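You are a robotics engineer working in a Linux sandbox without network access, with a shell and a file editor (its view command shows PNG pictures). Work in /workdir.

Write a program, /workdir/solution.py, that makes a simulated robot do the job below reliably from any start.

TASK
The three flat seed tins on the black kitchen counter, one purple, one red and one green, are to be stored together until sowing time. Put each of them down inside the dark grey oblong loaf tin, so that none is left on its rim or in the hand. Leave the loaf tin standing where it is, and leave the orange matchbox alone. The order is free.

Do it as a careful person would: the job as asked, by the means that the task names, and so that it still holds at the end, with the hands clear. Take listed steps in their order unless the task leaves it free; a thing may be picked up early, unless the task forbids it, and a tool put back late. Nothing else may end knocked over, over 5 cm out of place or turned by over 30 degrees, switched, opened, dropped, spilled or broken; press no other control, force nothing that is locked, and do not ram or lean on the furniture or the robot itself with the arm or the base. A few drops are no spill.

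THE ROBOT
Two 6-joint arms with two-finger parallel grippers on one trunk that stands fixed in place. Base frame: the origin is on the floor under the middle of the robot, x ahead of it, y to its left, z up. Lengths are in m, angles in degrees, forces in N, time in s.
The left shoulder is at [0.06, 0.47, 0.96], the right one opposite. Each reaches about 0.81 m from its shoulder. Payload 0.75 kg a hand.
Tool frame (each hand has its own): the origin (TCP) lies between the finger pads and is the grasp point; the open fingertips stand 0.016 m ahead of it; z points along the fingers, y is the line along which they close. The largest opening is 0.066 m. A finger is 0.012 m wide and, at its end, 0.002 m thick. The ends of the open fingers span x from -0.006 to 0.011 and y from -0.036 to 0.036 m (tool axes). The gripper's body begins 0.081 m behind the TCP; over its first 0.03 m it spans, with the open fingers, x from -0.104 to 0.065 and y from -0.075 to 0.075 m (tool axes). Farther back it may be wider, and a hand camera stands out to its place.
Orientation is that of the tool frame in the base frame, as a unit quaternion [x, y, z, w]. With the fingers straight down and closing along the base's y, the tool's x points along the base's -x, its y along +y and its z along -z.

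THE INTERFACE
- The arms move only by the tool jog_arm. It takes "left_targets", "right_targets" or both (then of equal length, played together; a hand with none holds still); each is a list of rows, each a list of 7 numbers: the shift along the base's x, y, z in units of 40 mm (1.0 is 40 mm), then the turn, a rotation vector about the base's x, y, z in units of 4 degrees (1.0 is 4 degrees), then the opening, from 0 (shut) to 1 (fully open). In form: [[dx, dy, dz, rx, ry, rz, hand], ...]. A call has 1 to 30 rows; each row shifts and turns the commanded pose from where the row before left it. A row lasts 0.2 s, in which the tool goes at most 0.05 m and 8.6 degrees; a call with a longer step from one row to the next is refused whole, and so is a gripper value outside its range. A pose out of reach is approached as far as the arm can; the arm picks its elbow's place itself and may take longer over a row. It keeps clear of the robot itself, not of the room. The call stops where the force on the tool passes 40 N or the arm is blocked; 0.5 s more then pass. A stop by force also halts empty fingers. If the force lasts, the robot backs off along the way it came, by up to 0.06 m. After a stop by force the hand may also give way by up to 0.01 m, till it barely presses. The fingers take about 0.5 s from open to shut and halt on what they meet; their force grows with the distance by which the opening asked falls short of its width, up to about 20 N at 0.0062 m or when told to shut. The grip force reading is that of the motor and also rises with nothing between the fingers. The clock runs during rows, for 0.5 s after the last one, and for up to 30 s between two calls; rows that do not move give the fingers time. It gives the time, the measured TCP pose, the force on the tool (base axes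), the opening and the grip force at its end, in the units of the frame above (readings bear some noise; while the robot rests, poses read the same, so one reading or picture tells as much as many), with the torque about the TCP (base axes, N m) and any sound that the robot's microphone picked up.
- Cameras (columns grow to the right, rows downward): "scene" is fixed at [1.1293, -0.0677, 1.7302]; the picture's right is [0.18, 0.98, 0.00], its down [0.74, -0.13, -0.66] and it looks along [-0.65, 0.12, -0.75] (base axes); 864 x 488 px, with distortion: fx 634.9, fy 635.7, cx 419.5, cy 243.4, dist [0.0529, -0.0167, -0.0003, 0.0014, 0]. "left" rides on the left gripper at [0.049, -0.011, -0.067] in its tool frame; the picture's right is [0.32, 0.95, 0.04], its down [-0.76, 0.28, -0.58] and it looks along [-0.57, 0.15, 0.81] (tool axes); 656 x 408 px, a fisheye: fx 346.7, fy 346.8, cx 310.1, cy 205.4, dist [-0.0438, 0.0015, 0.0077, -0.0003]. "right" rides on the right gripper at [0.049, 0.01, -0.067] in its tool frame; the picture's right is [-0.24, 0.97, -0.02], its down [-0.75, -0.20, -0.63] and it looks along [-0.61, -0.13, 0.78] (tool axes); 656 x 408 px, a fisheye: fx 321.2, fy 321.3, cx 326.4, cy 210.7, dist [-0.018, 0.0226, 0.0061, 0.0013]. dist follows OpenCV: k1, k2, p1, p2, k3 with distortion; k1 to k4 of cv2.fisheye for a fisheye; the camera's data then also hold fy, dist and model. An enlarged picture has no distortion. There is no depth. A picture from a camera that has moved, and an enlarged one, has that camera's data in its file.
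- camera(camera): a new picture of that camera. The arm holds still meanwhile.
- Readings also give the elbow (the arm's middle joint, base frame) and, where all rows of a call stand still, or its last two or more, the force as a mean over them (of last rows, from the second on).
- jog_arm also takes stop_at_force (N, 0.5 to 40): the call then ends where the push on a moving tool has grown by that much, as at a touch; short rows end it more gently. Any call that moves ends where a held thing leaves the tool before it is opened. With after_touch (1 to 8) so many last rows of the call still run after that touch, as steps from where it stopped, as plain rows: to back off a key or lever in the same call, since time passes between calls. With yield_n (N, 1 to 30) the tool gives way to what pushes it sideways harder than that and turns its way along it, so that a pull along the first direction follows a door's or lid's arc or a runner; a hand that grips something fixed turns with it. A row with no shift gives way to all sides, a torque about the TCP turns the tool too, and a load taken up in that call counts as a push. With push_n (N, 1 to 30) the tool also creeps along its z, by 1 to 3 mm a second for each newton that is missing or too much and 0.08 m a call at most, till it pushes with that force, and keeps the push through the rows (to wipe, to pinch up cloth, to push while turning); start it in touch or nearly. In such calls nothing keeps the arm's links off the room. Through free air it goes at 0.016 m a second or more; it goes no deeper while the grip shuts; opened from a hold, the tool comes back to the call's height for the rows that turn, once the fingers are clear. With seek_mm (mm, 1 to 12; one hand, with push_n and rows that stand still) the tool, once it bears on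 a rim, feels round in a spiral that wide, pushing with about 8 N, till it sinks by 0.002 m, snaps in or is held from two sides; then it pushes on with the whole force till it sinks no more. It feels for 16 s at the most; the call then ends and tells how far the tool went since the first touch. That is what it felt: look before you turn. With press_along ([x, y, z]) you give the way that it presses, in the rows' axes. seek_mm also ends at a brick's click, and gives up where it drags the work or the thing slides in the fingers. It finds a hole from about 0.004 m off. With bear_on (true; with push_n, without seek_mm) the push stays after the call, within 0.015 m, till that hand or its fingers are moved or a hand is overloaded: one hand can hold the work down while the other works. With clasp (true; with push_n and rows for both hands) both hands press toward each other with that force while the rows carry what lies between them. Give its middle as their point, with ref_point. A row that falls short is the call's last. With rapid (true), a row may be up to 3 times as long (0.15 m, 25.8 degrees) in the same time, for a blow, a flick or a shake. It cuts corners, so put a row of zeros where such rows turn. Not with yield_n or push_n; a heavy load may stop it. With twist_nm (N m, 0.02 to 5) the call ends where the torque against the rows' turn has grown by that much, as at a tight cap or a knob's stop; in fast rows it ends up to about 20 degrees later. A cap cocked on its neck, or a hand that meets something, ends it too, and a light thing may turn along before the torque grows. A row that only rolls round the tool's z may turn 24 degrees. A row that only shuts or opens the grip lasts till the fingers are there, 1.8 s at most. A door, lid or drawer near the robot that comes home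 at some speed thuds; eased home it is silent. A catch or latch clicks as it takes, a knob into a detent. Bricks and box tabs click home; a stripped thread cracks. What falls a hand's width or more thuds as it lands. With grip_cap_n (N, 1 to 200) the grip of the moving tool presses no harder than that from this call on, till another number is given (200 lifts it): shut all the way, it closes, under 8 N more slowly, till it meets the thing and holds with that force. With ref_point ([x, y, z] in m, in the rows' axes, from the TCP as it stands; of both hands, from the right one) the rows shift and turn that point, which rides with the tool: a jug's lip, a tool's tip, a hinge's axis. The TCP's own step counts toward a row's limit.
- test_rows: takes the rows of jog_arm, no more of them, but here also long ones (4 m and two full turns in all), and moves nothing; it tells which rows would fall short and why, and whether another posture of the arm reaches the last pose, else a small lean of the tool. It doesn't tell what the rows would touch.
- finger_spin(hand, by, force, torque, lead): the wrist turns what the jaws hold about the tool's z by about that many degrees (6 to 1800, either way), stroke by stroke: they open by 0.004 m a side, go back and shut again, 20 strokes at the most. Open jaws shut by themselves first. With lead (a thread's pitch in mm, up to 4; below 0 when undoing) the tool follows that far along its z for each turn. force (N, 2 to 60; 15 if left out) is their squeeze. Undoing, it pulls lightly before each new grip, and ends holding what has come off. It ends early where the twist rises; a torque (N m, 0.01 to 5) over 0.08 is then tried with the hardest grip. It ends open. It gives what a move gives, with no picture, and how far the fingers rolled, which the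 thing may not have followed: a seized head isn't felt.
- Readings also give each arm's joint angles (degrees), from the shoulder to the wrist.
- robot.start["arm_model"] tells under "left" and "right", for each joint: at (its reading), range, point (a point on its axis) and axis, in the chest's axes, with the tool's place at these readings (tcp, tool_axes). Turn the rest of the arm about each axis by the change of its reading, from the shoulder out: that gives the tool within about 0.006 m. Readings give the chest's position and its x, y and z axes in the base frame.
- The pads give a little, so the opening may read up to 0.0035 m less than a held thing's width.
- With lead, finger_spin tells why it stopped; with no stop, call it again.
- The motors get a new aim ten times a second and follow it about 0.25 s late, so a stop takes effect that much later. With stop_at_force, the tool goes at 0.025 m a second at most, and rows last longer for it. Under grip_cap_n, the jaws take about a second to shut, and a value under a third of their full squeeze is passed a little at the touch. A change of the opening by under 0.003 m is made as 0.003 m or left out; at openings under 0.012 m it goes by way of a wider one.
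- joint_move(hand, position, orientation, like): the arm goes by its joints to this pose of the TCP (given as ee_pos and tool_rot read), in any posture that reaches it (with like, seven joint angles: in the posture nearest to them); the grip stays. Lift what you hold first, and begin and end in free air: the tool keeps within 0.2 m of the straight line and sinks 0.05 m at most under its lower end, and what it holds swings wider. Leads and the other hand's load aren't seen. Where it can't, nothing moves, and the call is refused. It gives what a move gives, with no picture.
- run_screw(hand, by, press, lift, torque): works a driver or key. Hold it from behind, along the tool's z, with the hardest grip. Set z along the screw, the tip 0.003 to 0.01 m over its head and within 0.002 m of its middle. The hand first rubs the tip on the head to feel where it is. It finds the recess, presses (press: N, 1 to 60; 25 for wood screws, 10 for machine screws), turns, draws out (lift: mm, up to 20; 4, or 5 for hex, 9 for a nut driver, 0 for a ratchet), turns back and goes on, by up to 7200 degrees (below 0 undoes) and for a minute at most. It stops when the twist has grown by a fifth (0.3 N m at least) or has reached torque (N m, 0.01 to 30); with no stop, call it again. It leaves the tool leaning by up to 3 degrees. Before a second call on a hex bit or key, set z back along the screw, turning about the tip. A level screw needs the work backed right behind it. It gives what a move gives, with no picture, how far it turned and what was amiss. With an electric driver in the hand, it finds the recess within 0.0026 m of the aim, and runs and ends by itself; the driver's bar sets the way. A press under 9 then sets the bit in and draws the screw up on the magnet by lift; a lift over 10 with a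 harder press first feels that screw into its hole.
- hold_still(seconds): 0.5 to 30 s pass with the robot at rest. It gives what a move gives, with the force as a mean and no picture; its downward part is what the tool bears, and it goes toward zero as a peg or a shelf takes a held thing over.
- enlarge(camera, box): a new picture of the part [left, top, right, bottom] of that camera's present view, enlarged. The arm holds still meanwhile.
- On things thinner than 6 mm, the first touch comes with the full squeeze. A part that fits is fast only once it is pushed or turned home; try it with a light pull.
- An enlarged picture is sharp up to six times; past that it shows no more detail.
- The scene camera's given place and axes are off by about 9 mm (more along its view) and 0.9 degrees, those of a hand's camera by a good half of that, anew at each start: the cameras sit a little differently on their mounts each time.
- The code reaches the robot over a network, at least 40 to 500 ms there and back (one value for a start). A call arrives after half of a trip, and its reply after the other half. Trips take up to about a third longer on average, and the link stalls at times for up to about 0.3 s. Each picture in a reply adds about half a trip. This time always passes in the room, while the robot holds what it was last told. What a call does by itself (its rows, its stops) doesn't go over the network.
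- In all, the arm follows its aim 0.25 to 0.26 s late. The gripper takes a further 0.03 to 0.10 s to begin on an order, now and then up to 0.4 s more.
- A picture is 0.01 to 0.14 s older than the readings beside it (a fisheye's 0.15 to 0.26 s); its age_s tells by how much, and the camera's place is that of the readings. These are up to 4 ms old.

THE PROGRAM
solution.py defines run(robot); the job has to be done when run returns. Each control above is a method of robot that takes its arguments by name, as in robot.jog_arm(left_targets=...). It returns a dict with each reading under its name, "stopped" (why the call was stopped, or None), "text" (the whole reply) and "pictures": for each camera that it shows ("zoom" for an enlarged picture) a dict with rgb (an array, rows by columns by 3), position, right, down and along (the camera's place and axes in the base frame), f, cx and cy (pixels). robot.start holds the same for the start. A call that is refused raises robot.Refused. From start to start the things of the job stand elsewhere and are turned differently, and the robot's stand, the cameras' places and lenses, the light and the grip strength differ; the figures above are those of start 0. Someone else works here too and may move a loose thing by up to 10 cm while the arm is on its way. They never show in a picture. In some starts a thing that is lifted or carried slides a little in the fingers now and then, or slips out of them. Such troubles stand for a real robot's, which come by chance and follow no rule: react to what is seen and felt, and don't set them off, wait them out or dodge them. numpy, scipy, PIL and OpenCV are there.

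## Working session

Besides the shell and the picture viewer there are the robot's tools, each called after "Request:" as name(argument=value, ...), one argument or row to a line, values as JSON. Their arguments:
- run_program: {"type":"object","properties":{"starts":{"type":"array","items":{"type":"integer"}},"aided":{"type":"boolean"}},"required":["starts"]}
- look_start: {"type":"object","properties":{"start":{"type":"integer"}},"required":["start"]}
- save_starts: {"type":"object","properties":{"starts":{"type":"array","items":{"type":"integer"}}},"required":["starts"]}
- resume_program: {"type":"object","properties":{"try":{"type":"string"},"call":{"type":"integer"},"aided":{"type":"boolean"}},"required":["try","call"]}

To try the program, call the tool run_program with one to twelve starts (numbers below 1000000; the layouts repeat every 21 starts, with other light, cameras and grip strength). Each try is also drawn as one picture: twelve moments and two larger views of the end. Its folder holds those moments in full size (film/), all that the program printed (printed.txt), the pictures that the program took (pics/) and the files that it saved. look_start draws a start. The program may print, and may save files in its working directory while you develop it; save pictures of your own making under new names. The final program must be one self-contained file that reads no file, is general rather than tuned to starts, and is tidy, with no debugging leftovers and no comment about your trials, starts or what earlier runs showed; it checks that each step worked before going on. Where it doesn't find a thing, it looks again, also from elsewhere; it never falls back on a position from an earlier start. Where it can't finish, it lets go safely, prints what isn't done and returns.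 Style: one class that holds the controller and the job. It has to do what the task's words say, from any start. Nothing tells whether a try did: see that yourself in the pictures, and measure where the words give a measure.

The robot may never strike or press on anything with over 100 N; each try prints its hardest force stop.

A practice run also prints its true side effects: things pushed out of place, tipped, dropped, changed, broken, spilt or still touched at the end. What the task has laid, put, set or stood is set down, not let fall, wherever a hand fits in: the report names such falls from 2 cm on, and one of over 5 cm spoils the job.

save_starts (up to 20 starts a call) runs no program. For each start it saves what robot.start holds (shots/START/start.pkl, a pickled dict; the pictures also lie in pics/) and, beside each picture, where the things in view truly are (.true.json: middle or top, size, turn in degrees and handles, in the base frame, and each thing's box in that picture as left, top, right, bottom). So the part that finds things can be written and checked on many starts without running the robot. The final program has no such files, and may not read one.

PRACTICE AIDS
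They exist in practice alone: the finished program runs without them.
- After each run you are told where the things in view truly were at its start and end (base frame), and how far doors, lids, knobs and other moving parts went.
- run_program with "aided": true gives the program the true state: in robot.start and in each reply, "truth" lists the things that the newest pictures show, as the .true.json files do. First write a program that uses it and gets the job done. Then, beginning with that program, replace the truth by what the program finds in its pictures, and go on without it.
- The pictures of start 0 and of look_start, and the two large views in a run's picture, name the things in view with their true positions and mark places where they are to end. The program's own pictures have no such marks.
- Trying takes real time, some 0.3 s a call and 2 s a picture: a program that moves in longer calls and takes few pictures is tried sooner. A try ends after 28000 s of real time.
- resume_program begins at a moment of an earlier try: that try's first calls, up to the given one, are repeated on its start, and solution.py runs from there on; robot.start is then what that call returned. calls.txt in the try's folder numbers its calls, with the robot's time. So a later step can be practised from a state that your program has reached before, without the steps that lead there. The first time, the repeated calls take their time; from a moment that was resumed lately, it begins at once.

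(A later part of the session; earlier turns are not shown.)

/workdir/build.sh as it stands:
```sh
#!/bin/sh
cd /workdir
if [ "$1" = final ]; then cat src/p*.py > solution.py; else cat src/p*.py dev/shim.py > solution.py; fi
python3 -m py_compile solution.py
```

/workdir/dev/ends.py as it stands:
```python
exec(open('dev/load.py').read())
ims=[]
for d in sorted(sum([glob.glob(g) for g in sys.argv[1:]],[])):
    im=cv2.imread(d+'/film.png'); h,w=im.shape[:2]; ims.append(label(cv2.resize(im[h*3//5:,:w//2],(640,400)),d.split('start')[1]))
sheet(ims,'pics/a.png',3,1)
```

View /workdir/pics/a.png

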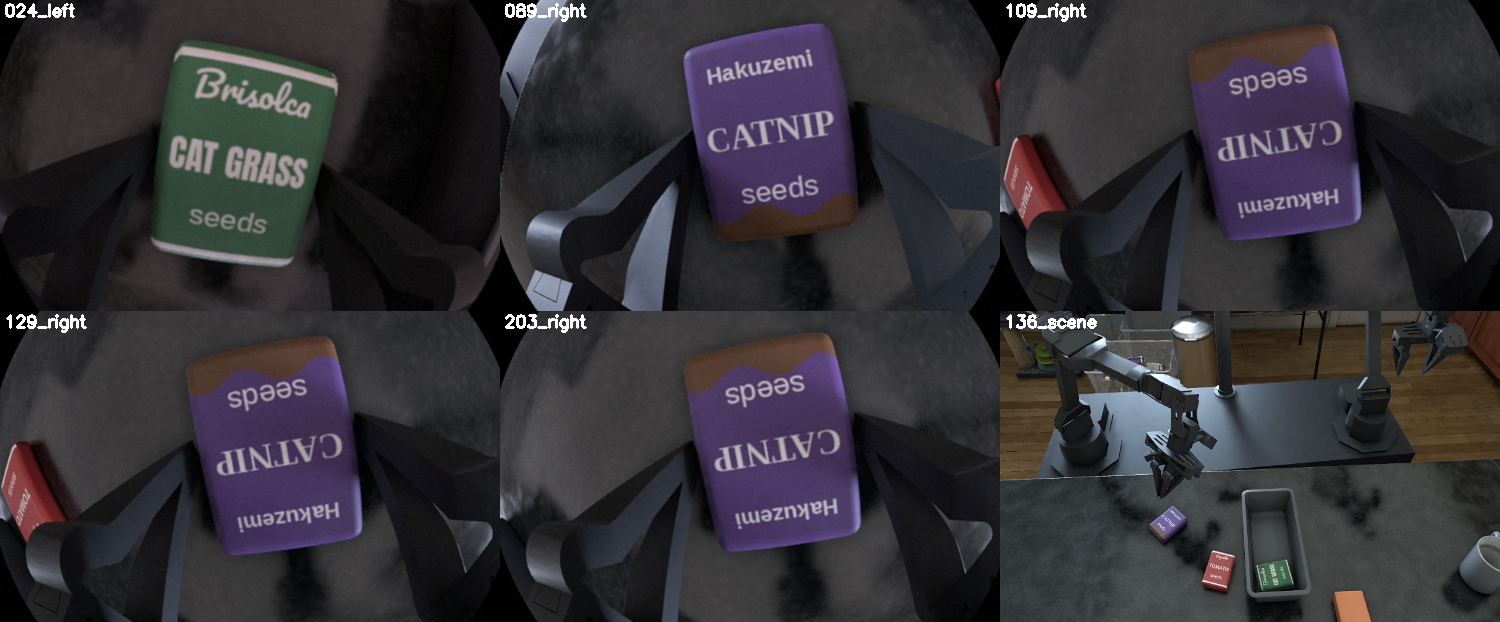

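```bash
cd /workdir && cp solution.py /tmp/sol_before.py && ./build.sh final && cmp solution.py /tmp/sol_before.py && echo same && wc -l solution.py && grep -nE "truth|open\(|pickle|imwrite|\.save\(|start [0-9]" solution.py; python3 -c "import ast;ast.parse(open('solution.py').read());print('ok')"; ls runs | tail -15
```

```text
same
1470 solution.py
ok
028_start97
028_start98
028_start99
029_start100
029_start101
029_start102
029_start103
029_start104
029_start105
029_start106
029_start107
029_start108
029_start109
029_start110
029_start111
```

Request:
run_program(
  starts=[112,113,114,115,116,117,118,119,120,121,122,123],
)

```text
start 112: the program ran to its end; ended at 191 s after 109 calls; force stops 0; side effects: none; picture: runs/030_start112/film.png
truly, at the start (base frame, m): seed tin middle [0.311, -0.259, 0.928], turned 43.0 degrees; loaf tin top [0.487, -0.096, 0.923], turned -171.0 degrees; seed tin middle [0.54, -0.281, 0.928], turned 142.0 degrees; seed tin middle [0.435, 0.127, 0.928], turned -135.0 degrees; loaf tin middle [0.487, -0.096, 0.955], turned -171.0 degrees
truly, at the end (base frame, m): seed tin middle [0.536, -0.084, 0.932], turned -178.0 degrees; loaf tin top [0.488, -0.096, 0.923], turned -171.0 degrees; seed tin middle [0.438, -0.104, 0.932], turned 9.0 degrees; seed tin middle [0.453, -0.103, 0.949], turned -161.0 degrees
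truly, parts that move: peninsula second drawer slides from 0 (shut) to 410 (open) mm: 68.7 at the start, 68.7 to 68.7 on the way, 68.7 at the end
Done: all three seed tins lie inside the loaf tin.

start 113: the program ran to its end; ended at 224 s after 108 calls; force stops 0; side effects: none; picture: runs/030_start113/film.png
truly, at the start (base frame, m): seed tin middle [0.385, -0.337, 0.928], turned 6.0 degrees; loaf tin top [0.528, -0.149, 0.923], turned -180.0 degrees; seed tin middle [0.604, -0.293, 0.928], turned 146.0 degrees; seed tin middle [0.549, -0.007, 0.928], turned 105.0 degrees; loaf tin middle [0.528, -0.149, 0.952], turned -180.0 degrees; mug middle [0.625, 0.604, 0.963], turned 130.0 degrees
truly, at the end (base frame, m): seed tin middle [0.582, -0.147, 0.932], turned 173.0 degrees; loaf tin top [0.528, -0.149, 0.923], turned -180.0 degrees; seed tin middle [0.459, -0.15, 0.932], turned -163.0 degrees; seed tin middle [0.506, -0.153, 0.946], turned 98.0 degrees
Done: all three seed tins lie inside the loaf tin.

start 114: the program ran to its end; ended at 239 s after 133 calls; force stops 2, the hardest at 40 N; side effects: seed tin was let fall 2 cm into its place; picture: runs/030_start114/film.png
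truly, at the start (base frame, m): seed tin middle [0.474, -0.179, 0.922], turned -175.0 degrees; loaf tin top [0.624, -0.021, 0.917], turned 175.0 degrees; seed tin middle [0.58, -0.18, 0.922], turned 17.0 degrees; seed tin middle [0.57, 0.13, 0.922], turned -51.0 degrees; loaf tin middle [0.624, -0.021, 0.947], turned 175.0 degrees
truly, at the end (base frame, m): seed tin middle [0.67, -0.025, 0.926], turned 166.0 degrees; loaf tin top [0.622, -0.023, 0.917], turned 178.0 degrees; seed tin middle [0.655, -0.025, 0.944], turned -22.0 degrees; seed tin middle [0.638, -0.025, 0.961], turned -36.0 degrees
truly, parts that move: peninsula second drawer slides from 0 (shut) to 410 (open) mm: 0 at the start, 0 to 0 on the way, 0 at the end
Done: all three seed tins lie inside the loaf tin.

start 115: the program ran to its end; ended at 210 s after 109 calls; force stops 0; side effects: none; picture: runs/030_start115/film.png
truly, at the start (base frame, m): seed tin middle [0.396, -0.142, 0.927], turned 156.0 degrees; loaf tin top [0.541, 0.007, 0.921], turned 176.0 degrees; seed tin middle [0.576, -0.151, 0.927], turned -179.0 degrees; seed tin middle [0.484, 0.151, 0.927], turned 16.0 degrees; loaf tin middle [0.541, 0.007, 0.951], turned 176.0 degrees
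truly, at the end (base frame, m): seed tin middle [0.489, 0.018, 0.931], turned 175.0 degrees; loaf tin top [0.541, 0.007, 0.921], turned 176.0 degrees; seed tin middle [0.485, 0.019, 0.949], turned 174.0 degrees; seed tin middle [0.598, 0.005, 0.931], turned 10.0 degrees
Done: all three seed tins lie inside the loaf tin.

start 116: the program ran to its end; ended at 222 s after 121 calls; force stops 1, the hardest at 40 N; side effects: none; picture: runs/030_start116/film.png
truly, at the start (base frame, m): seed tin middle [0.538, -0.188, 0.928], turned -74.0 degrees; loaf tin top [0.557, 0.083, 0.922], turned -170.0 degrees; seed tin middle [0.567, -0.069, 0.928], turned 177.0 degrees; seed tin middle [0.521, 0.197, 0.928], turned -92.0 degrees; loaf tin middle [0.557, 0.083, 0.951], turned -170.0 degrees
truly, at the end (base frame, m): seed tin middle [0.503, 0.074, 0.949], turned -50.0 degrees; loaf tin top [0.556, 0.082, 0.922], turned -170.0 degrees; seed tin middle [0.489, 0.079, 0.967], turned 128.0 degrees; seed tin middle [0.505, 0.067, 0.931], turned -166.0 degrees
Done: all three seed tins lie inside the loaf tin.

start 117: the program ran to its end; ended at 280 s after 151 calls; force stops 2, the hardest at 40 N; side effects: none; picture: runs/030_start117/film.png
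truly, at the start (base frame, m): seed tin middle [0.396, -0.284, 0.918], turned -172.0 degrees; loaf tin top [0.515, -0.041, 0.913], turned -180.0 degrees; seed tin middle [0.558, -0.157, 0.918], turned -103.0 degrees; seed tin middle [0.493, 0.082, 0.918], turned 159.0 degrees; loaf tin middle [0.515, -0.041, 0.945], turned -180.0 degrees; mug middle [0.566, 0.654, 0.953], turned 141.0 degrees
truly, at the end (base frame, m): seed tin middle [0.561, -0.036, 0.922], turned -5.0 degrees; loaf tin top [0.515, -0.041, 0.913], turned -180.0 degrees; seed tin middle [0.446, -0.048, 0.94], turned 9.0 degrees; seed tin middle [0.457, -0.047, 0.922], turned 179.0 degrees
truly, parts that move: peninsula second drawer slides from 0 (shut) to 410 (open) mm: 43.2 at the start, 43.2 to 43.2 on the way, 43.2 at the end
The red tin slipped from the fingers.
Done: all three seed tins lie inside the loaf tin.

start 118: the program ran to its end; ended at 224 s after 110 calls; force stops 0; side effects: none; picture: runs/030_start118/film.png
truly, at the start (base frame, m): seed tin middle [0.444, -0.214, 0.915], turned 115.0 degrees; loaf tin top [0.54, 0.061, 0.91], turned -178.0 degrees; seed tin middle [0.549, -0.069, 0.915], turned -44.0 degrees; seed tin middle [0.506, 0.205, 0.915], turned -11.0 degrees; loaf tin middle [0.54, 0.061, 0.943], turned -178.0 degrees
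truly, at the end (base frame, m): seed tin middle [0.499, 0.067, 0.936], turned 176.0 degrees; loaf tin top [0.535, 0.062, 0.91], turned -179.0 degrees; seed tin middle [0.48, 0.057, 0.953], turned -31.0 degrees; seed tin middle [0.476, 0.066, 0.919], turned 1.0 degrees
truly, parts that move: peninsula top drawer slides from 0 (shut) to 410 (open) mm: 71.7 at the start, 71.7 to 71.7 on the way, 71.7 at the end
Done: all three seed tins lie inside the loaf tin.

start 119: the program ran to its end; ended at 191 s after 113 calls; force stops 0; side effects: none; picture: runs/030_start119/film.png
truly, at the start (base frame, m): seed tin middle [0.435, -0.164, 0.921], turned -85.0 degrees; loaf tin top [0.5, 0.022, 0.916], turned 5.0 degrees; seed tin middle [0.599, -0.105, 0.921], turned 89.0 degrees; seed tin middle [0.474, 0.198, 0.921], turned 55.0 degrees; loaf tin middle [0.5, 0.022, 0.948], turned 5.0 degrees
truly, at the end (base frame, m): seed tin middle [0.451, 0.02, 0.925], turned -173.0 degrees; loaf tin top [0.5, 0.022, 0.916], turned 5.0 degrees; seed tin middle [0.448, 0.024, 0.944], turned -179.0 degrees; seed tin middle [0.55, 0.025, 0.925], turned 19.0 degrees
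Done: all three seed tins lie inside the loaf tin.

start 120: the program ran to its end; ended at 204 s after 102 calls; force stops 0; side effects: none; picture: runs/030_start120/film.png
truly, at the start (base frame, m): seed tin middle [0.498, 0.123, 0.929], turned 180.0 degrees; loaf tin top [0.571, 0.375, 0.923], turned -3.0 degrees; seed tin middle [0.661, 0.234, 0.929], turned -107.0 degrees; seed tin middle [0.574, 0.502, 0.929], turned 43.0 degrees; loaf tin middle [0.571, 0.375, 0.956], turned -3.0 degrees
truly, at the end (base frame, m): seed tin middle [0.627, 0.371, 0.933], turned -172.0 degrees; loaf tin top [0.571, 0.375, 0.923], turned -3.0 degrees; seed tin middle [0.518, 0.38, 0.933], turned 172.0 degrees; seed tin middle [0.503, 0.378, 0.953], turned -30.0 degrees; loaf tin middle [0.571, 0.375, 0.956], turned -3.0 degrees
Done: all three seed tins lie inside the loaf tin.

start 121: the program ran to its end; ended at 234 s after 129 calls; force stops 10, the hardest at 40 N; side effects: none; picture: runs/030_start121/film.png
truly, at the start (base frame, m): seed tin middle [0.345, -0.377, 0.909], turned -120.0 degrees; loaf tin top [0.551, -0.246, 0.904], turned -16.0 degrees; seed tin middle [0.567, -0.411, 0.909], turned -21.0 degrees; seed tin middle [0.534, -0.048, 0.909], turned 71.0 degrees; loaf tin middle [0.551, -0.246, 0.935], turned -16.0 degrees
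truly, at the end (base frame, m): seed tin middle [0.597, -0.259, 0.913], turned -16.0 degrees; loaf tin top [0.551, -0.246, 0.904], turned -16.0 degrees; seed tin middle [0.508, -0.232, 0.913], turned 165.0 degrees; seed tin middle [0.513, -0.229, 0.932], turned 163.0 degrees
truly, parts that move: peninsula second drawer slides from 0 (shut) to 410 (open) mm: 0 at the start, 0 to 0 on the way, 0 at the end
Done: all three seed tins lie inside the loaf tin.

start 122: the program ran to its end; ended at 264 s after 124 calls; force stops 0; side effects: none; picture: runs/030_start122/film.png
truly, at the start (base frame, m): seed tin middle [0.424, -0.182, 0.928], turned 49.0 degrees; loaf tin top [0.512, 0.059, 0.923], turned 177.0 degrees; seed tin middle [0.544, -0.066, 0.928], turned 69.0 degrees; seed tin middle [0.48, 0.206, 0.928], turned -86.0 degrees; loaf tin middle [0.512, 0.059, 0.952], turned 177.0 degrees
truly, at the end (base frame, m): seed tin middle [0.477, 0.063, 0.932], turned 173.0 degrees; loaf tin top [0.512, 0.059, 0.923], turned 177.0 degrees; seed tin middle [0.464, 0.071, 0.95], turned 177.0 degrees; seed tin middle [0.569, 0.06, 0.932], turned 178.0 degrees
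Done: all three seed tins lie inside the loaf tin.

start 123: the program ran to its end; ended at 215 s after 115 calls; force stops 3, the hardest at 40 N; side effects: none; picture: runs/030_start123/film.png
truly, at the start (base frame, m): seed tin middle [0.434, -0.124, 0.924], turned -50.0 degrees; loaf tin top [0.602, 0.013, 0.919], turned 177.0 degrees; seed tin middle [0.591, -0.156, 0.924], turned -28.0 degrees; seed tin middle [0.499, 0.155, 0.924], turned -177.0 degrees; loaf tin middle [0.602, 0.013, 0.949], turned 177.0 degrees
truly, at the end (base frame, m): seed tin middle [0.57, 0.011, 0.942], turned -8.0 degrees; loaf tin top [0.602, 0.013, 0.919], turned 177.0 degrees; seed tin middle [0.521, 0.011, 0.94], turned -1.0 degrees; seed tin middle [0.607, 0.014, 0.928], turned -167.0 degrees
truly, parts that move: peninsula second drawer slides from 0 (shut) to 410 (open) mm: 0 at the start, 0 to 0 on the way, 0 at the end
Done: all three seed tins lie inside the loaf tin.
```

```bash
cd /workdir && python3 dev/ends.py 'runs/030*' && ls -la pics/a.png
```

```text
-rw-r--r-- 1 agent agent 3609168 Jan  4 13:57 pics/a.png
```

View /workdir/pics/a.png

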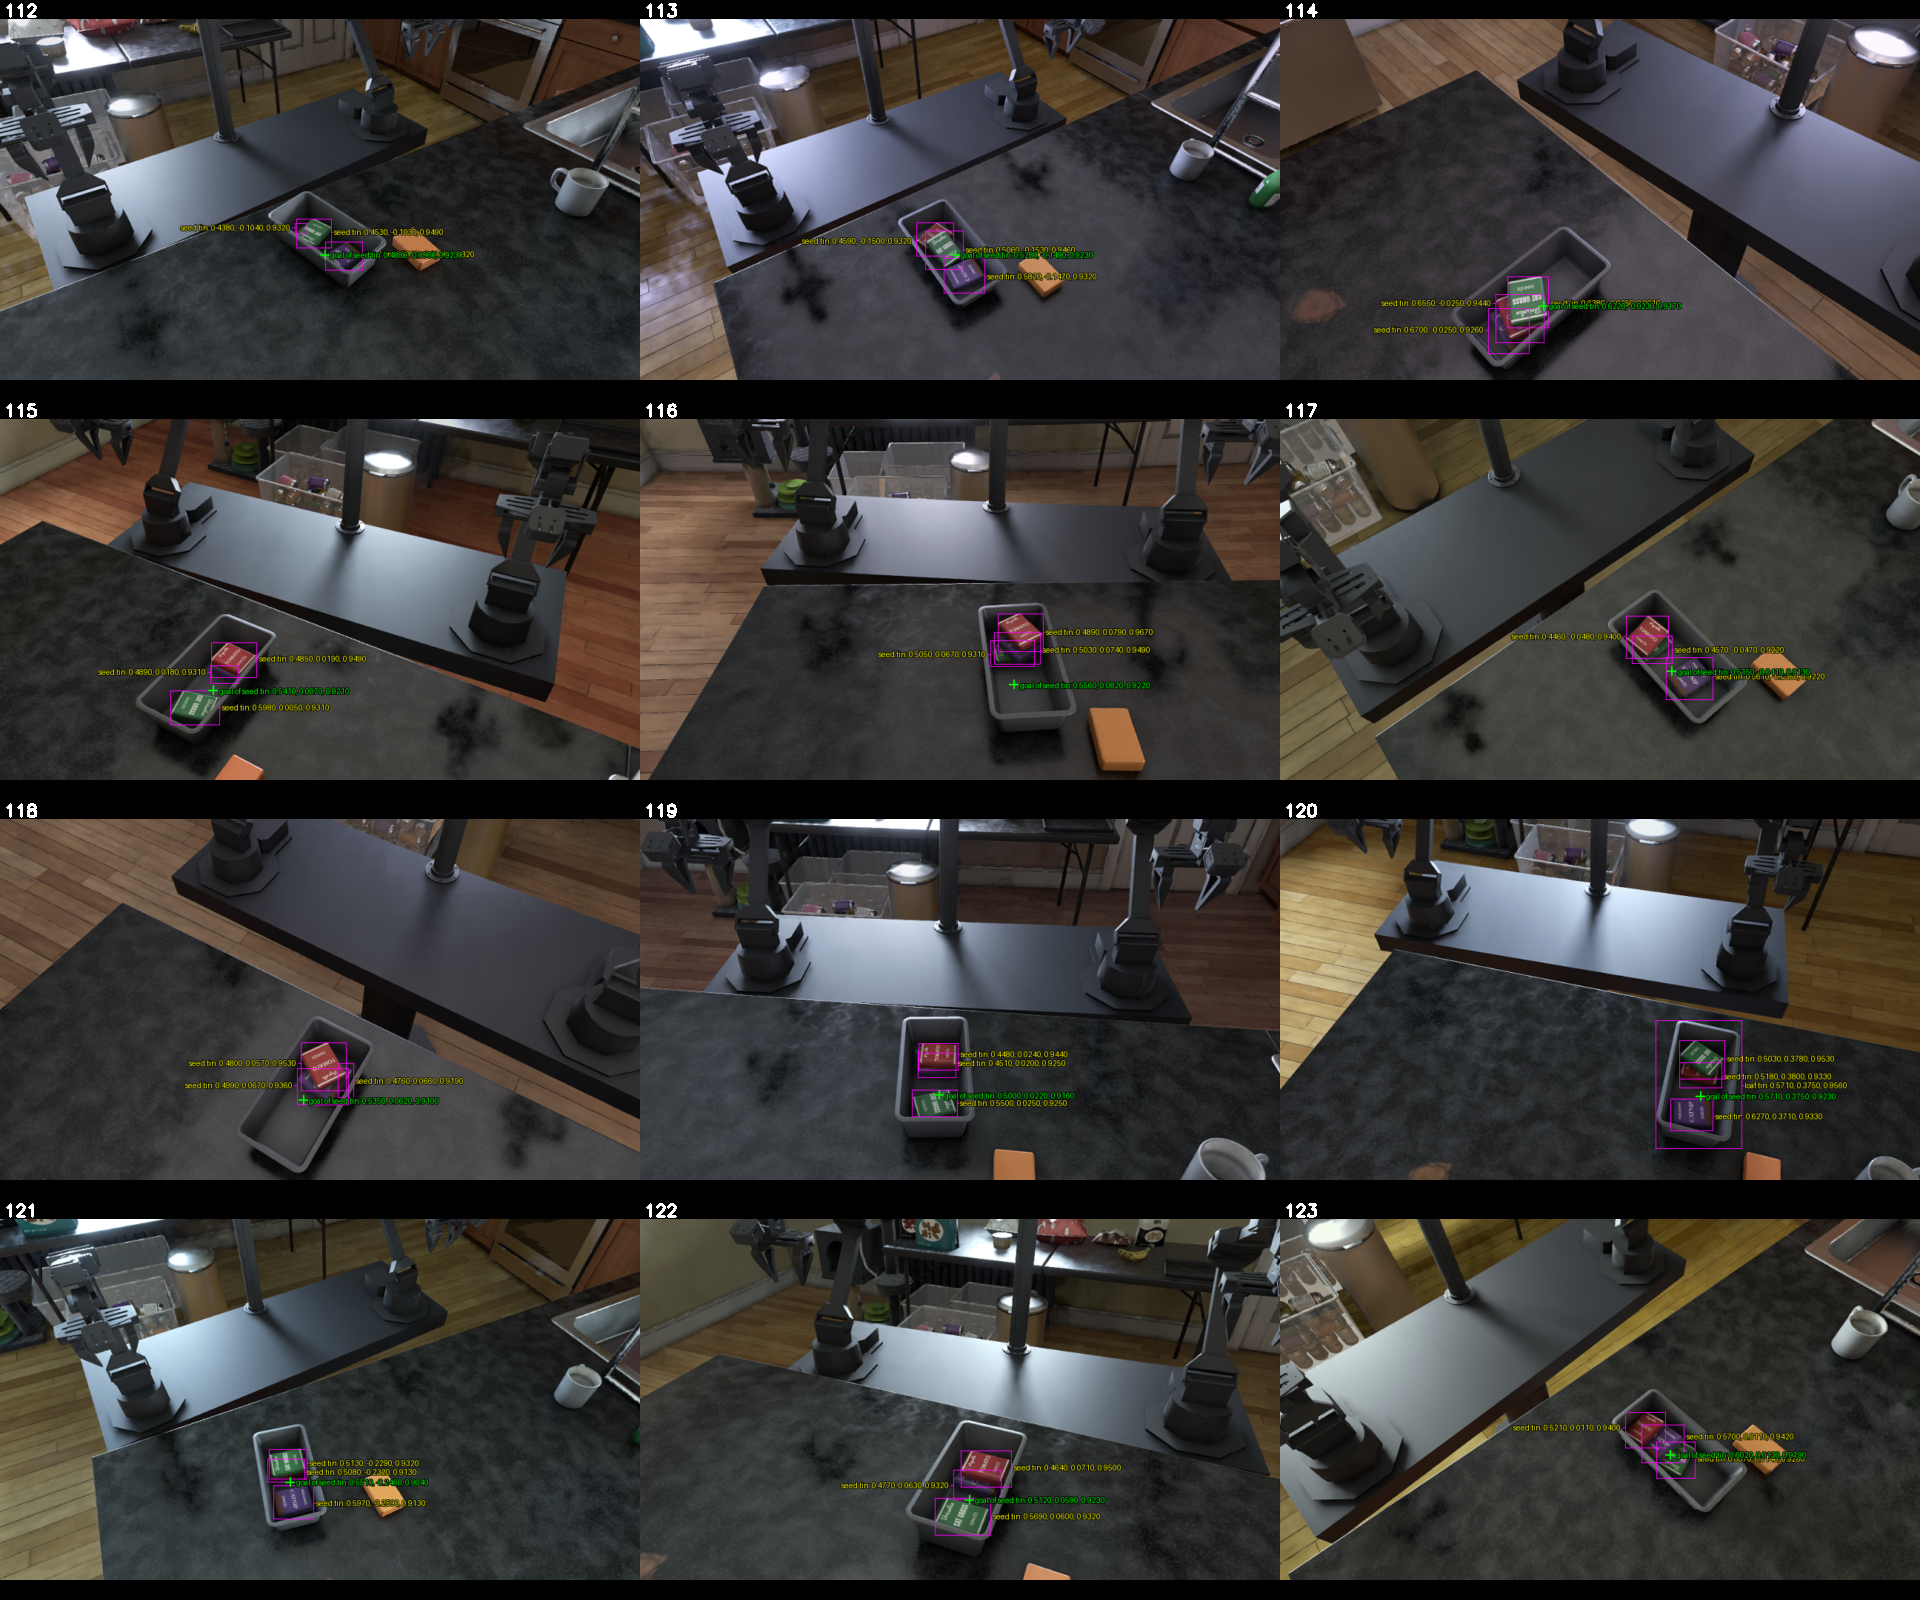

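Request:
save_starts(
  starts=[114,116,118],
)

```text
shots/114: start.pkl, pics/000_scene.true.json, pics/000_right.true.json, pics/000_left.true.json
shots/116: start.pkl, pics/000_scene.true.json, pics/000_right.true.json, pics/000_left.true.json
shots/118: start.pkl, pics/000_scene.true.json, pics/000_right.true.json, pics/000_left.true.json
```

```bash
cd /workdir && ls runs/030_start121 && head -c 1500 runs/030_start121/calls.txt && grep -n -i "stop" runs/030_start121/calls.txt | cut -c1-260 | head -40
```

```text
calls.txt
film
film.png
pics
printed.txt
solution.py
1 2.1 s jog_arm
2 3.1 s joint_move
3 5.7 s jog_arm
4 6.6 s joint_move
5 6.9 s camera
6 12.4 s jog_arm
7 13.3 s joint_move
8 13.6 s camera
9 23.1 s jog_arm
10 25.8 s jog_arm
11 26.8 s joint_move
12 27.0 s camera
13 29.3 s jog_arm
14 29.5 s camera
15 31.9 s jog_arm
16 32.1 s camera
17 34.5 s jog_arm
18 34.7 s camera
19 36.5 s jog_arm
20 39.8 s jog_arm
21 40.0 s camera
22 40.6 s enlarge
23 48.2 s jog_arm
24 54.6 s jog_arm
25 55.6 s joint_move
26 55.9 s camera
27 56.5 s enlarge
28 60.0 s jog_arm
29 61.3 s jog_arm
30 61.5 s camera
31 62.0 s enlarge
32 64.6 s jog_arm
33 66.0 s jog_arm
34 68.0 s jog_arm
35 69.6 s jog_arm
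36 72.7 s jog_arm
37 74.2 s jog_arm
38 75.1 s joint_move
39 75.4 s camera
40 75.9 s camera
41 79.1 s jog_arm
42 80.0 s joint_move
43 80.2 s camera
44 89.3 s jog_arm
45 91.8 s jog_arm
46 92.8 s joint_move
47 93.0 s camera
48 95.5 s jog_arm
49 95.7 s camera
50 98.0 s jog_arm
51 99.3 s jog_arm
52 99.6 s camera
53 101.9 s jog_arm
54 102.2 s camera
55 103.9 s jog_arm
56 107.3 s jog_arm
57 107.5 s camera
58 108.0 s enlarge
59 115.4 s jog_arm
60 117.2 s jog_arm
61 118.1 s joint_move
62 118.4 s camera
63 118.9 s enlarge
64 122.5 s jog_arm
65 122.7 s camera
66 123.2 s enlarge
67 125.7 s jog_arm
68 128.0 s jog_arm
69 129.6 s jog_arm
70 132.4 s jog_arm
71 134.3 s jog_arm
72 135.3 s joint_move
73 135.5 s camera
74 136.0 s camera
75 139.3 s jog_arm
76 140.2 s joint_move
77 140.5 s camera
78 149.5 s jog_arm
79 155.8 s jog_arm
80 156.8 s joint_move
81 157.1 s camera
82 159.5 s jog
```

View /workdir/runs/030_start121/film.png

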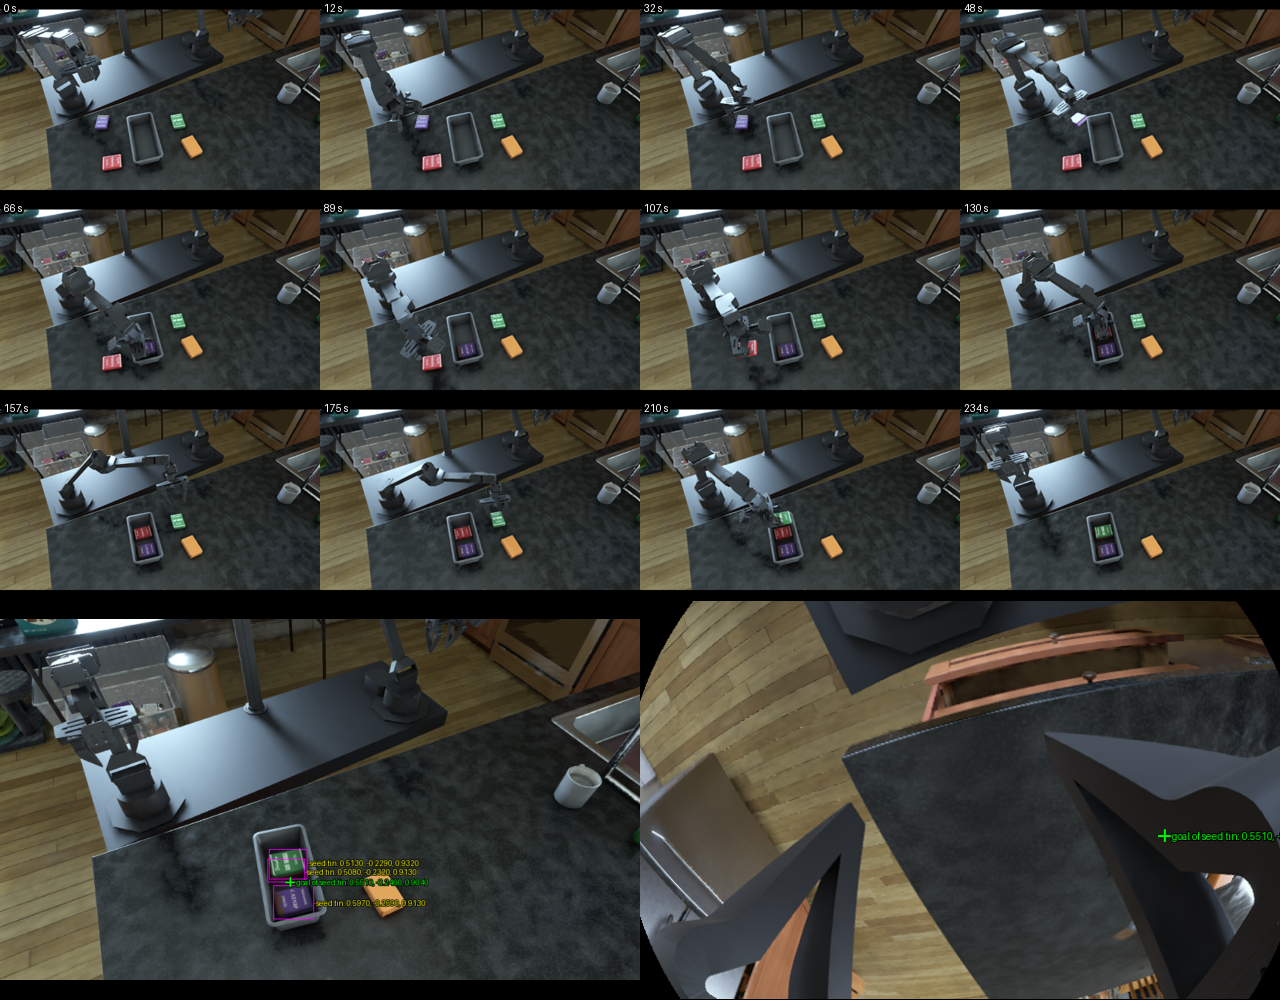

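```bash
cd /workdir && cp solution.py solution_final_030.py && cat dev/shim.py && cat build.sh && python3 - <<'E'
import json
tops={114:0.961,116:0.967,118:0.953}
for s in tops:
    d=json.load(open(f'shots/{s}/pics/000_scene.true.json'))
    print(s, json.dumps(d)[:1400]); print()
E
```

```text
# ======== development only
import pickle, time, traceback, copy
np.set_printoptions(precision=1, suppress=True, linewidth=250)
LOG = open('log.txt', 'w')
def say(*a): print(*a, file=LOG, flush=True)
def f1(v): return ' '.join('%.1f' % x for x in np.ravel(v))
STATE = ('belief','holder','loaf_found','matchbox','firm_ground','joints','opening','mount','reading')
class Tap:
    def __init__(s, r): s.r = r; s.start = r.start; s.Refused = r.Refused; s.n = 0; s.last = None
    def __getattr__(s, k):
        def f(**a):
            s.n += 1
            try: rep = getattr(s.r, k)(**a); s.last = rep
            except s.Refused as e: say('  !! REFUSED', s.n, k, e); print('REFUSED', k, str(e)[:200]); raise
            if rep.get('stopped') or 'out of reach' in rep['text'] or 'sound' in rep['text']: say('  !!', s.n, k, rep.get('stopped'), [l for l in rep['text'].split('\n') if 'reach' in l or 'sound' in l])
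            if rep.get('stopped') or 'out of reach' in rep['text']: s.why = 'force' if 'force' in str(rep.get('stopped')) else str(rep.get('stopped'))[:90]
            return rep
        return f
class Dev(SeedTinJob):
    looks = []; fits = []; events = []; moves = []
    def send(self, hand, commands): self.cmds = np.array(commands); return super().send(hand, commands)
    def ev(self, *a): say(*a); self.events.append(' '.join(map(str, a)))
    def fit_tin(self, view, name, rays, belief, holder, needed, weight):
        fit = super().fit_tin(view, name, rays, belief, holder, needed, weight); self.fits.append((name[0], len(rays), round(float(fit.support)), round(float(fit.surprise)))); return fit
    def calibrate_mount(self, view):
        super().calibrate_mount(view); say('  mount', view.camera, f1(self.value((view.camera, 'mount'))[:3] / MM), view.camera not in self.finger_fields)
    def seek_tin(self, view, name, outlines, lies):
        n = len(self.fits); r = super().seek_tin(view, name, outlines, lies)
        self.fits[n:] = [('FLAT' if lies is FLAT else 'ANY',) + max(self.fits[n:], key=lambda f: f[2])] if self.fits[n:] else []
        return r
    def see_tin(self, view, name):
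        known = name in self.holder; b = known and self.pose(name); r = super().see_tin(view, name)
        if r and known and norm(origin(b) - origin(self.pose(name))) > 0.014: self.ev('refound', name, round(norm(origin(b) - origin(self.pose(name))) / MM), '@%d' % len(self.looks))
        return r
    def fit_rim(self, *a):
        r = super().fit_rim(*a); self.fits.append(('L', len(getattr(r, 'misses', [])), round(float(r.support)), round(float(getattr(r, 'surprise', 0))))); return r
    def see_loaf(self, view):
        b = self.pose('loaf'); k = self.loaf_found; r = super().see_loaf(view)
        if k and far_apart(b, self.pose('loaf')): self.ev('loaf moved', round(norm(origin(b) - origin(self.pose('loaf'))) / MM))
        return r
    def search_for(self, name): self.ev('SEARCH', name); return super().search_for(name)
    def look(self, camera, zoom_on=None):
        before = copy.deepcopy({k: getattr(self, k) for k in STATE}); self.fits = []; t = time.process_time()
        seen = super().look(camera, zoom_on); rep = self.robot.last
        pic = dict(list(rep['pictures'].values())[0]); pic['rgb'] = cv2.imencode('.png', pic['rgb'])[1]
        self.looks.append(dict(camera=camera, zoom_on=zoom_on, before=before, after=copy.deepcopy({k: getattr(self, k) for k in STATE}), picture=pic, seen=seen, truth=rep.get('truth'), call=self.robot.n))
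        say(' look', len(self.looks) - 1, '#%d' % self.robot.n, camera, 'zoom' if zoom_on is not None else '', sorted(seen), ' '.join('/'.join(map(str, f)) for f in self.fits), 't%.1f' % (time.process_time() - t))
        T = rep.get('truth') or []
        lf = [t for t in T if t['name'] == 'loaf tin' and 'centre' in t]
        if lf: self.lf = lf[0]
        if T and hasattr(self, 'lf'):
            lf = self.lf; L = self.pose('loaf'); yaw = self.value('loaf')[2]; d = ((lf['yaw'] + 90) * DEG - yaw + np.pi / 2) % np.pi - np.pi / 2
            TL = shift([*lf['centre'][:2], lf['foot_top_z'][0]]) @ turn('z', yaw + d); out = ['loaf', f1((origin(L) - origin(TL)) / MM), f1(d / DEG), 'size', f1((self.size('loaf')[[1, 0, 2]] - lf['size']) / MM)]
            for n in self.holder:
                p = origin(TL @ inv(L) @ self.pose(n)); c = [t for t in T if t['name'] == 'seed tin']
                if c and n in seen: t = min(c, key=lambda t: norm(p - t['centre'])); out += ['|', n[0], f1((p - t['centre']) / MM), 'tilt', t.get('tilt'), round(np.arccos(abs(self.pose(n)[2, 2])) / DEG)]
            say('      err', *out, '| tin', f1(self.size('tin') / MM))
        return seen
    def trace(self, hand, poses, *a):
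        q0 = self.joints[hand]; goal = self.joints_for(hand, self.reachable(hand, poses[-1])); h0 = self.heading[hand].copy(); es = self.extra_sag[hand].copy(); fr = self.friction[hand].copy()
        r = super().trace(hand, poses, *a); e = inv(poses[-1]) @ self.pose(hand)
        self.moves.append(dict(n=self.robot.n, hand=hand, q0=q0, goal=goal, q=self.joints[hand], h0=h0, h=self.heading[hand].copy(), cmd=self.cmds, ok=r, es=es, fr=fr, e=origin(self.pose(hand)) - origin(poses[-1]), F=self.reading[hand + '_wrist_force'], holds=self.holds(hand)))
        say('   move #%d' % self.robot.n, hand[0], 'z %.0f' % ((poses[-1][2, 3] - self.value('counter')[0]) / MM), 'e_tool', f1(origin(e) / MM), 'dz %.1f' % ((self.pose(hand)[2, 3] - poses[-1][2, 3]) / MM), 'q', (self.joints[hand] / DEG).round().astype(int), 'F', f1(self.reading[hand + '_wrist_force']), 'gap', f1(self.gap(hand) / MM), '' if r else 'STOPPED')
        if not r: self.ev('stop(%s)' % self.robot.why)
        return r
    def set_fingers(self, hand, *a, **k):
        r = super().set_fingers(hand, *a, **k); say('   fingers #%d' % self.robot.n, f1(self.opening[hand] / MM), '->', f1(self.gap(hand) / MM), self.reading[hand + '_finger_force'], 'tin', f1(self.size('tin') / MM)); return r
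    def plan_grip(self, *a):
        g = super().plan_grip(*a); say('  grip', a[0], 'z', f1(g.path[0][:3, 2] * 100), 'at', f1(origin(g.path[0]) / MM), 'cost %.0f' % g.cost, 'onward', a[3][a[0]].round()); return g
    def plan_push(self, hand, taker, name, *a):
        g = super().plan_push(hand, taker, name, *a); p = origin(self.pose(name) @ g.path); say('  push', hand, taker, 'cost %.0f' % g.cost, 'way', f1((p[-1] - p[1]) / MM)); return g
    def set_down_costs(self, *a):
        self.quiet = True; r = super().set_down_costs(*a); self.quiet = False; return r
    def plan_set_down(self, hand, held, *a, **k):
        p = super().plan_set_down(hand, held, *a, **k)
        if not getattr(self, 'quiet', False): say('  put', f1(p.row / [MM, MM, DEG, DEG, DEG]), 'cost %.0f' % p.cost, 'tin z %.0f' % (((p.pose @ held)[2, 3] - self.value('counter')[0]) / MM), 'held', f1(origin(held) / MM), 'pitch %.0f' % (np.arctan(held[0, 2] / held[2, 2]) / -DEG))
        return p
    def store(self, name): say('STORE', name); self.events.append(name[0].upper()); return super().store(name)
    def push(self, *a): self.ev('slide'); return super().push(*a)
    def pick_up(self, *a): r = super().pick_up(*a); say('pick', r); self.events.extend([] if r else ['NOPICK']); return r
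    def set_down(self, *a): r = super().set_down(*a); say('put', r); self.events.append('ok' if r else 'NOPUT'); return r
def run(robot):
    job = Dev(Tap(robot)); t = time.process_time()
    try: job.run()
    except Exception: say(traceback.format_exc()); print(traceback.format_exc()[-900:])
    pickle.dump(dict(start=robot.start, looks=job.looks, moves=job.moves), open('looks.pkl', 'wb'))
    print(' '.join(job.events), '| calls', job.robot.n, 'looks', len(job.looks), 'clock', job.reading['clock'], 'cpu %.0f' % (time.process_time() - t))
#!/bin/sh
cd /workdir
if [ "$1" = final ]; then cat src/p*.py > solution.py; else cat src/p*.py dev/shim.py > solution.py; fi
python3 -m py_compile solution.py
114 {"time_s": 0.0, "things": [{"name": "seed tin", "centre": [0.474, -0.179, 0.922], "size": [0.055, 0.075, 0.018], "yaw": -175.0, "tilt": 0, "foot_top_z": [0.914, 0.931], "box": [319, 225, 382, 277]}, {"name": "loaf tin", "top": [0.624, -0.021, 0.917], "size": [0.192, 0.08], "yaw": 175.0}, {"name": "seed tin", "centre": [0.58, -0.18, 0.922], "size": [0.055, 0.075, 0.018], "yaw": 17.0, "tilt": 0, "foot_top_z": [0.914, 0.931], "box": [257, 270, 326, 323]}, {"name": "seed tin", "centre": [0.57, 0.13, 0.922], "size": [0.055, 0.075, 0.018], "yaw": -51.0, "tilt": 0, "foot_top_z": [0.914, 0.931], "box": [446, 406, 496, 475]}, {"name": "loaf tin", "centre": [0.624, -0.021, 0.947], "size": [0.233, 0.121, 0.067], "yaw": 175.0, "tilt": 0, "foot_top_z": [0.914, 0.98], "box": [229, 284, 448, 475]}]}

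116 {"time_s": 0.0, "things": [{"name": "seed tin", "centre": [0.538, -0.188, 0.928], "size": [0.053, 0.073, 0.018], "yaw": -74.0, "tilt": 0, "foot_top_z": [0.919, 0.937], "box": [293, 297, 336, 347]}, {"name": "loaf tin", "top": [0.557, 0.083, 0.922], "size": [0.206, 0.086], "yaw": -170.0}, {"name": "seed tin", "centre": [0.567, -0.069, 0.928], "size": [0.053, 0.073, 0.018], "yaw": 177.0, "tilt": 0, "foot_top_z": [0.919, 0.937], "box": [366, 323, 427, 366]}, {"name": "seed tin", "centre": [0.521, 0.197, 0.928], "size": [0.053, 0.073, 0.018], "yaw": -92.0, "tilt": 0, "foot_top_z": [0.919, 0.937], "box": [577, 306, 623, 357]}, {"name": "loaf tin", "centre": [0.557, 0.083, 0.951], "size": [0.25, 0.13, 0.066], "yaw": -170.0, "tilt": 0, "foot_top_z": [0.919, 0.984], "box": [457, 249, 590, 425]}]}

118 {"time_s": 0.0, "things": [{"name": "seed tin", "centre": [0.444, -0.214, 0.915], "size": [0.055, 0.075, 0.017], "yaw": 115.0, "tilt": 0, "foot_top_z": [0.906, 0.923], "box": [271, 216, 319, 264]}, {"name": "loaf tin", "top": [0.54, 0.061, 0.91], "size": [0.209, 0.087], "yaw": -178.0}, {"name": "seed tin", "centre": [0.549, -0.069, 0.915], "size": [0.055, 0.075, 0.017], "yaw": -44.0, "tilt": 0, "foot_top_z": [0.906, 0.923], "box": [307, 311, 356, 372]}, {"name": "seed tin", "centre": [0.506, 0.205, 0.915], "size": [0.055, 0.075, 0.017], "yaw": -11.0, "tilt": 0, "foot_top_z": [0.906, 0.923], "box": [489, 384, 561, 455]}, {"name": "loaf tin", "centre": [0.54, 0.061, 0.943], "size": [0.253, 0.132, 0.073], "yaw": -178.0, "tilt": 0, "foot_top_z": [0.906, 0.979], "box": [314, 269, 504, 482]}]}
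```

```bash
cd /workdir && ./build.sh && wc -l solution.py
```

```text
1559 solution.py
```

Request:
run_program(
  starts=[121,114,108,123],
  aided=true,
)

```text
start 121: the program ran to its end; ended at 210 s after 120 calls; force stops 7, the hardest at 40 N; side effects: none; picture: runs/032_start121/film.png
truly, at the start (base frame, m): seed tin middle [0.345, -0.377, 0.909], turned -120.0 degrees; loaf tin top [0.551, -0.246, 0.904], turned -16.0 degrees; seed tin middle [0.567, -0.411, 0.909], turned -21.0 degrees; seed tin middle [0.534, -0.048, 0.909], turned 71.0 degrees; loaf tin middle [0.551, -0.246, 0.935], turned -16.0 degrees
truly, at the end (base frame, m): seed tin middle [0.597, -0.258, 0.913], turned 163.0 degrees; loaf tin top [0.551, -0.246, 0.904], turned -16.0 degrees; seed tin middle [0.505, -0.231, 0.913], turned 164.0 degrees; seed tin middle [0.51, -0.23, 0.932], turned 163.0 degrees
truly, parts that move: peninsula second drawer slides from 0 (shut) to 410 (open) mm: 0 at the start, 0 to 0 on the way, 0 at the end
Done: all three seed tins lie inside the loaf tin.
P ok R ok G stop(force) stop(force) stop(force) stop(force) stop(force) stop(force) stop(force) ok | calls 120 looks 37 clock 209.5 cpu 22

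start 114: the program ran to its end; ended at 170 s after 113 calls; force stops 1, the hardest at 40 N; side effects: seed tin was let fall 2 cm into its place; picture: runs/032_start114/film.png
truly, at the start (base frame, m): seed tin middle [0.474, -0.179, 0.922], turned -175.0 degrees; loaf tin top [0.624, -0.021, 0.917], turned 175.0 degrees; seed tin middle [0.58, -0.18, 0.922], turned 17.0 degrees; seed tin middle [0.57, 0.13, 0.922], turned -51.0 degrees; loaf tin middle [0.624, -0.021, 0.947], turned 175.0 degrees
truly, at the end (base frame, m): seed tin middle [0.601, -0.021, 0.926], turned 165.0 degrees; loaf tin top [0.623, -0.023, 0.917], turned 174.0 degrees; seed tin middle [0.599, -0.019, 0.944], turned -14.0 degrees; seed tin middle [0.558, -0.018, 0.951], turned -104.0 degrees
truly, parts that move: peninsula second drawer slides from 0 (shut) to 410 (open) mm: 0 at the start, 0 to 0 on the way, 0 at the end
Done: all three seed tins lie inside the loaf tin.
P ok R ok stop(force) G ok refound green 23 @36 | calls 113 looks 38 clock 170.4 cpu 21

start 108: the program ran to its end; ended at 209 s after 131 calls; force stops 4, the hardest at 40 N; side effects: none; picture: runs/032_start108/film.png
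truly, at the start (base frame, m): seed tin middle [0.517, -0.314, 0.911], turned 103.0 degrees; loaf tin top [0.577, -0.063, 0.906], turned -177.0 degrees; seed tin middle [0.632, -0.205, 0.911], turned 138.0 degrees; seed tin middle [0.55, 0.083, 0.911], turned -160.0 degrees; loaf tin middle [0.577, -0.063, 0.937], turned -177.0 degrees; mug middle [0.652, 0.449, 0.945], turned 142.0 degrees
truly, at the end (base frame, m): seed tin middle [0.641, -0.059, 0.915], turned 166.0 degrees; loaf tin top [0.577, -0.063, 0.906], turned -177.0 degrees; seed tin middle [0.524, -0.059, 0.915], turned -178.0 degrees; seed tin middle [0.545, -0.064, 0.933], turned -158.0 degrees
truly, parts that move: peninsula top drawer slides from 0 (shut) to 410 (open) mm: 79 at the start, 79 to 79 on the way, 79 at the end
The purple tin slipped from the fingers.
Done: all three seed tins lie inside the loaf tin.
P stop(stopped in row 11 (right hand): the held thing left the tool; the commanded pose is now th) NOPICK P ok stop(force) stop(force) stop(force) R ok G ok stop(force) | calls 131 looks 42 clock 208.3 cpu 25

start 123: the program ran to its end; ended at 201 s after 114 calls; force stops 3, the hardest at 40 N; side effects: none; picture: runs/032_start123/film.png
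truly, at the start (base frame, m): seed tin middle [0.434, -0.124, 0.924], turned -50.0 degrees; loaf tin top [0.602, 0.013, 0.919], turned 177.0 degrees; seed tin middle [0.591, -0.156, 0.924], turned -28.0 degrees; seed tin middle [0.499, 0.155, 0.924], turned -177.0 degrees; loaf tin middle [0.602, 0.013, 0.949], turned 177.0 degrees
truly, at the end (base frame, m): seed tin middle [0.571, 0.01, 0.942], turned -19.0 degrees; loaf tin top [0.602, 0.013, 0.919], turned 177.0 degrees; seed tin middle [0.52, 0.013, 0.94], turned -3.0 degrees; seed tin middle [0.606, 0.011, 0.928], turned -167.0 degrees
truly, parts that move: peninsula second drawer slides from 0 (shut) to 410 (open) mm: 0 at the start, 0 to 0 on the way, 0 at the end
Done: all three seed tins lie inside the loaf tin.
G ok stop(force) stop(force) stop(force) P ok R ok refound purple 18 @36 | calls 114 looks 37 clock 200.4 cpu 22
```

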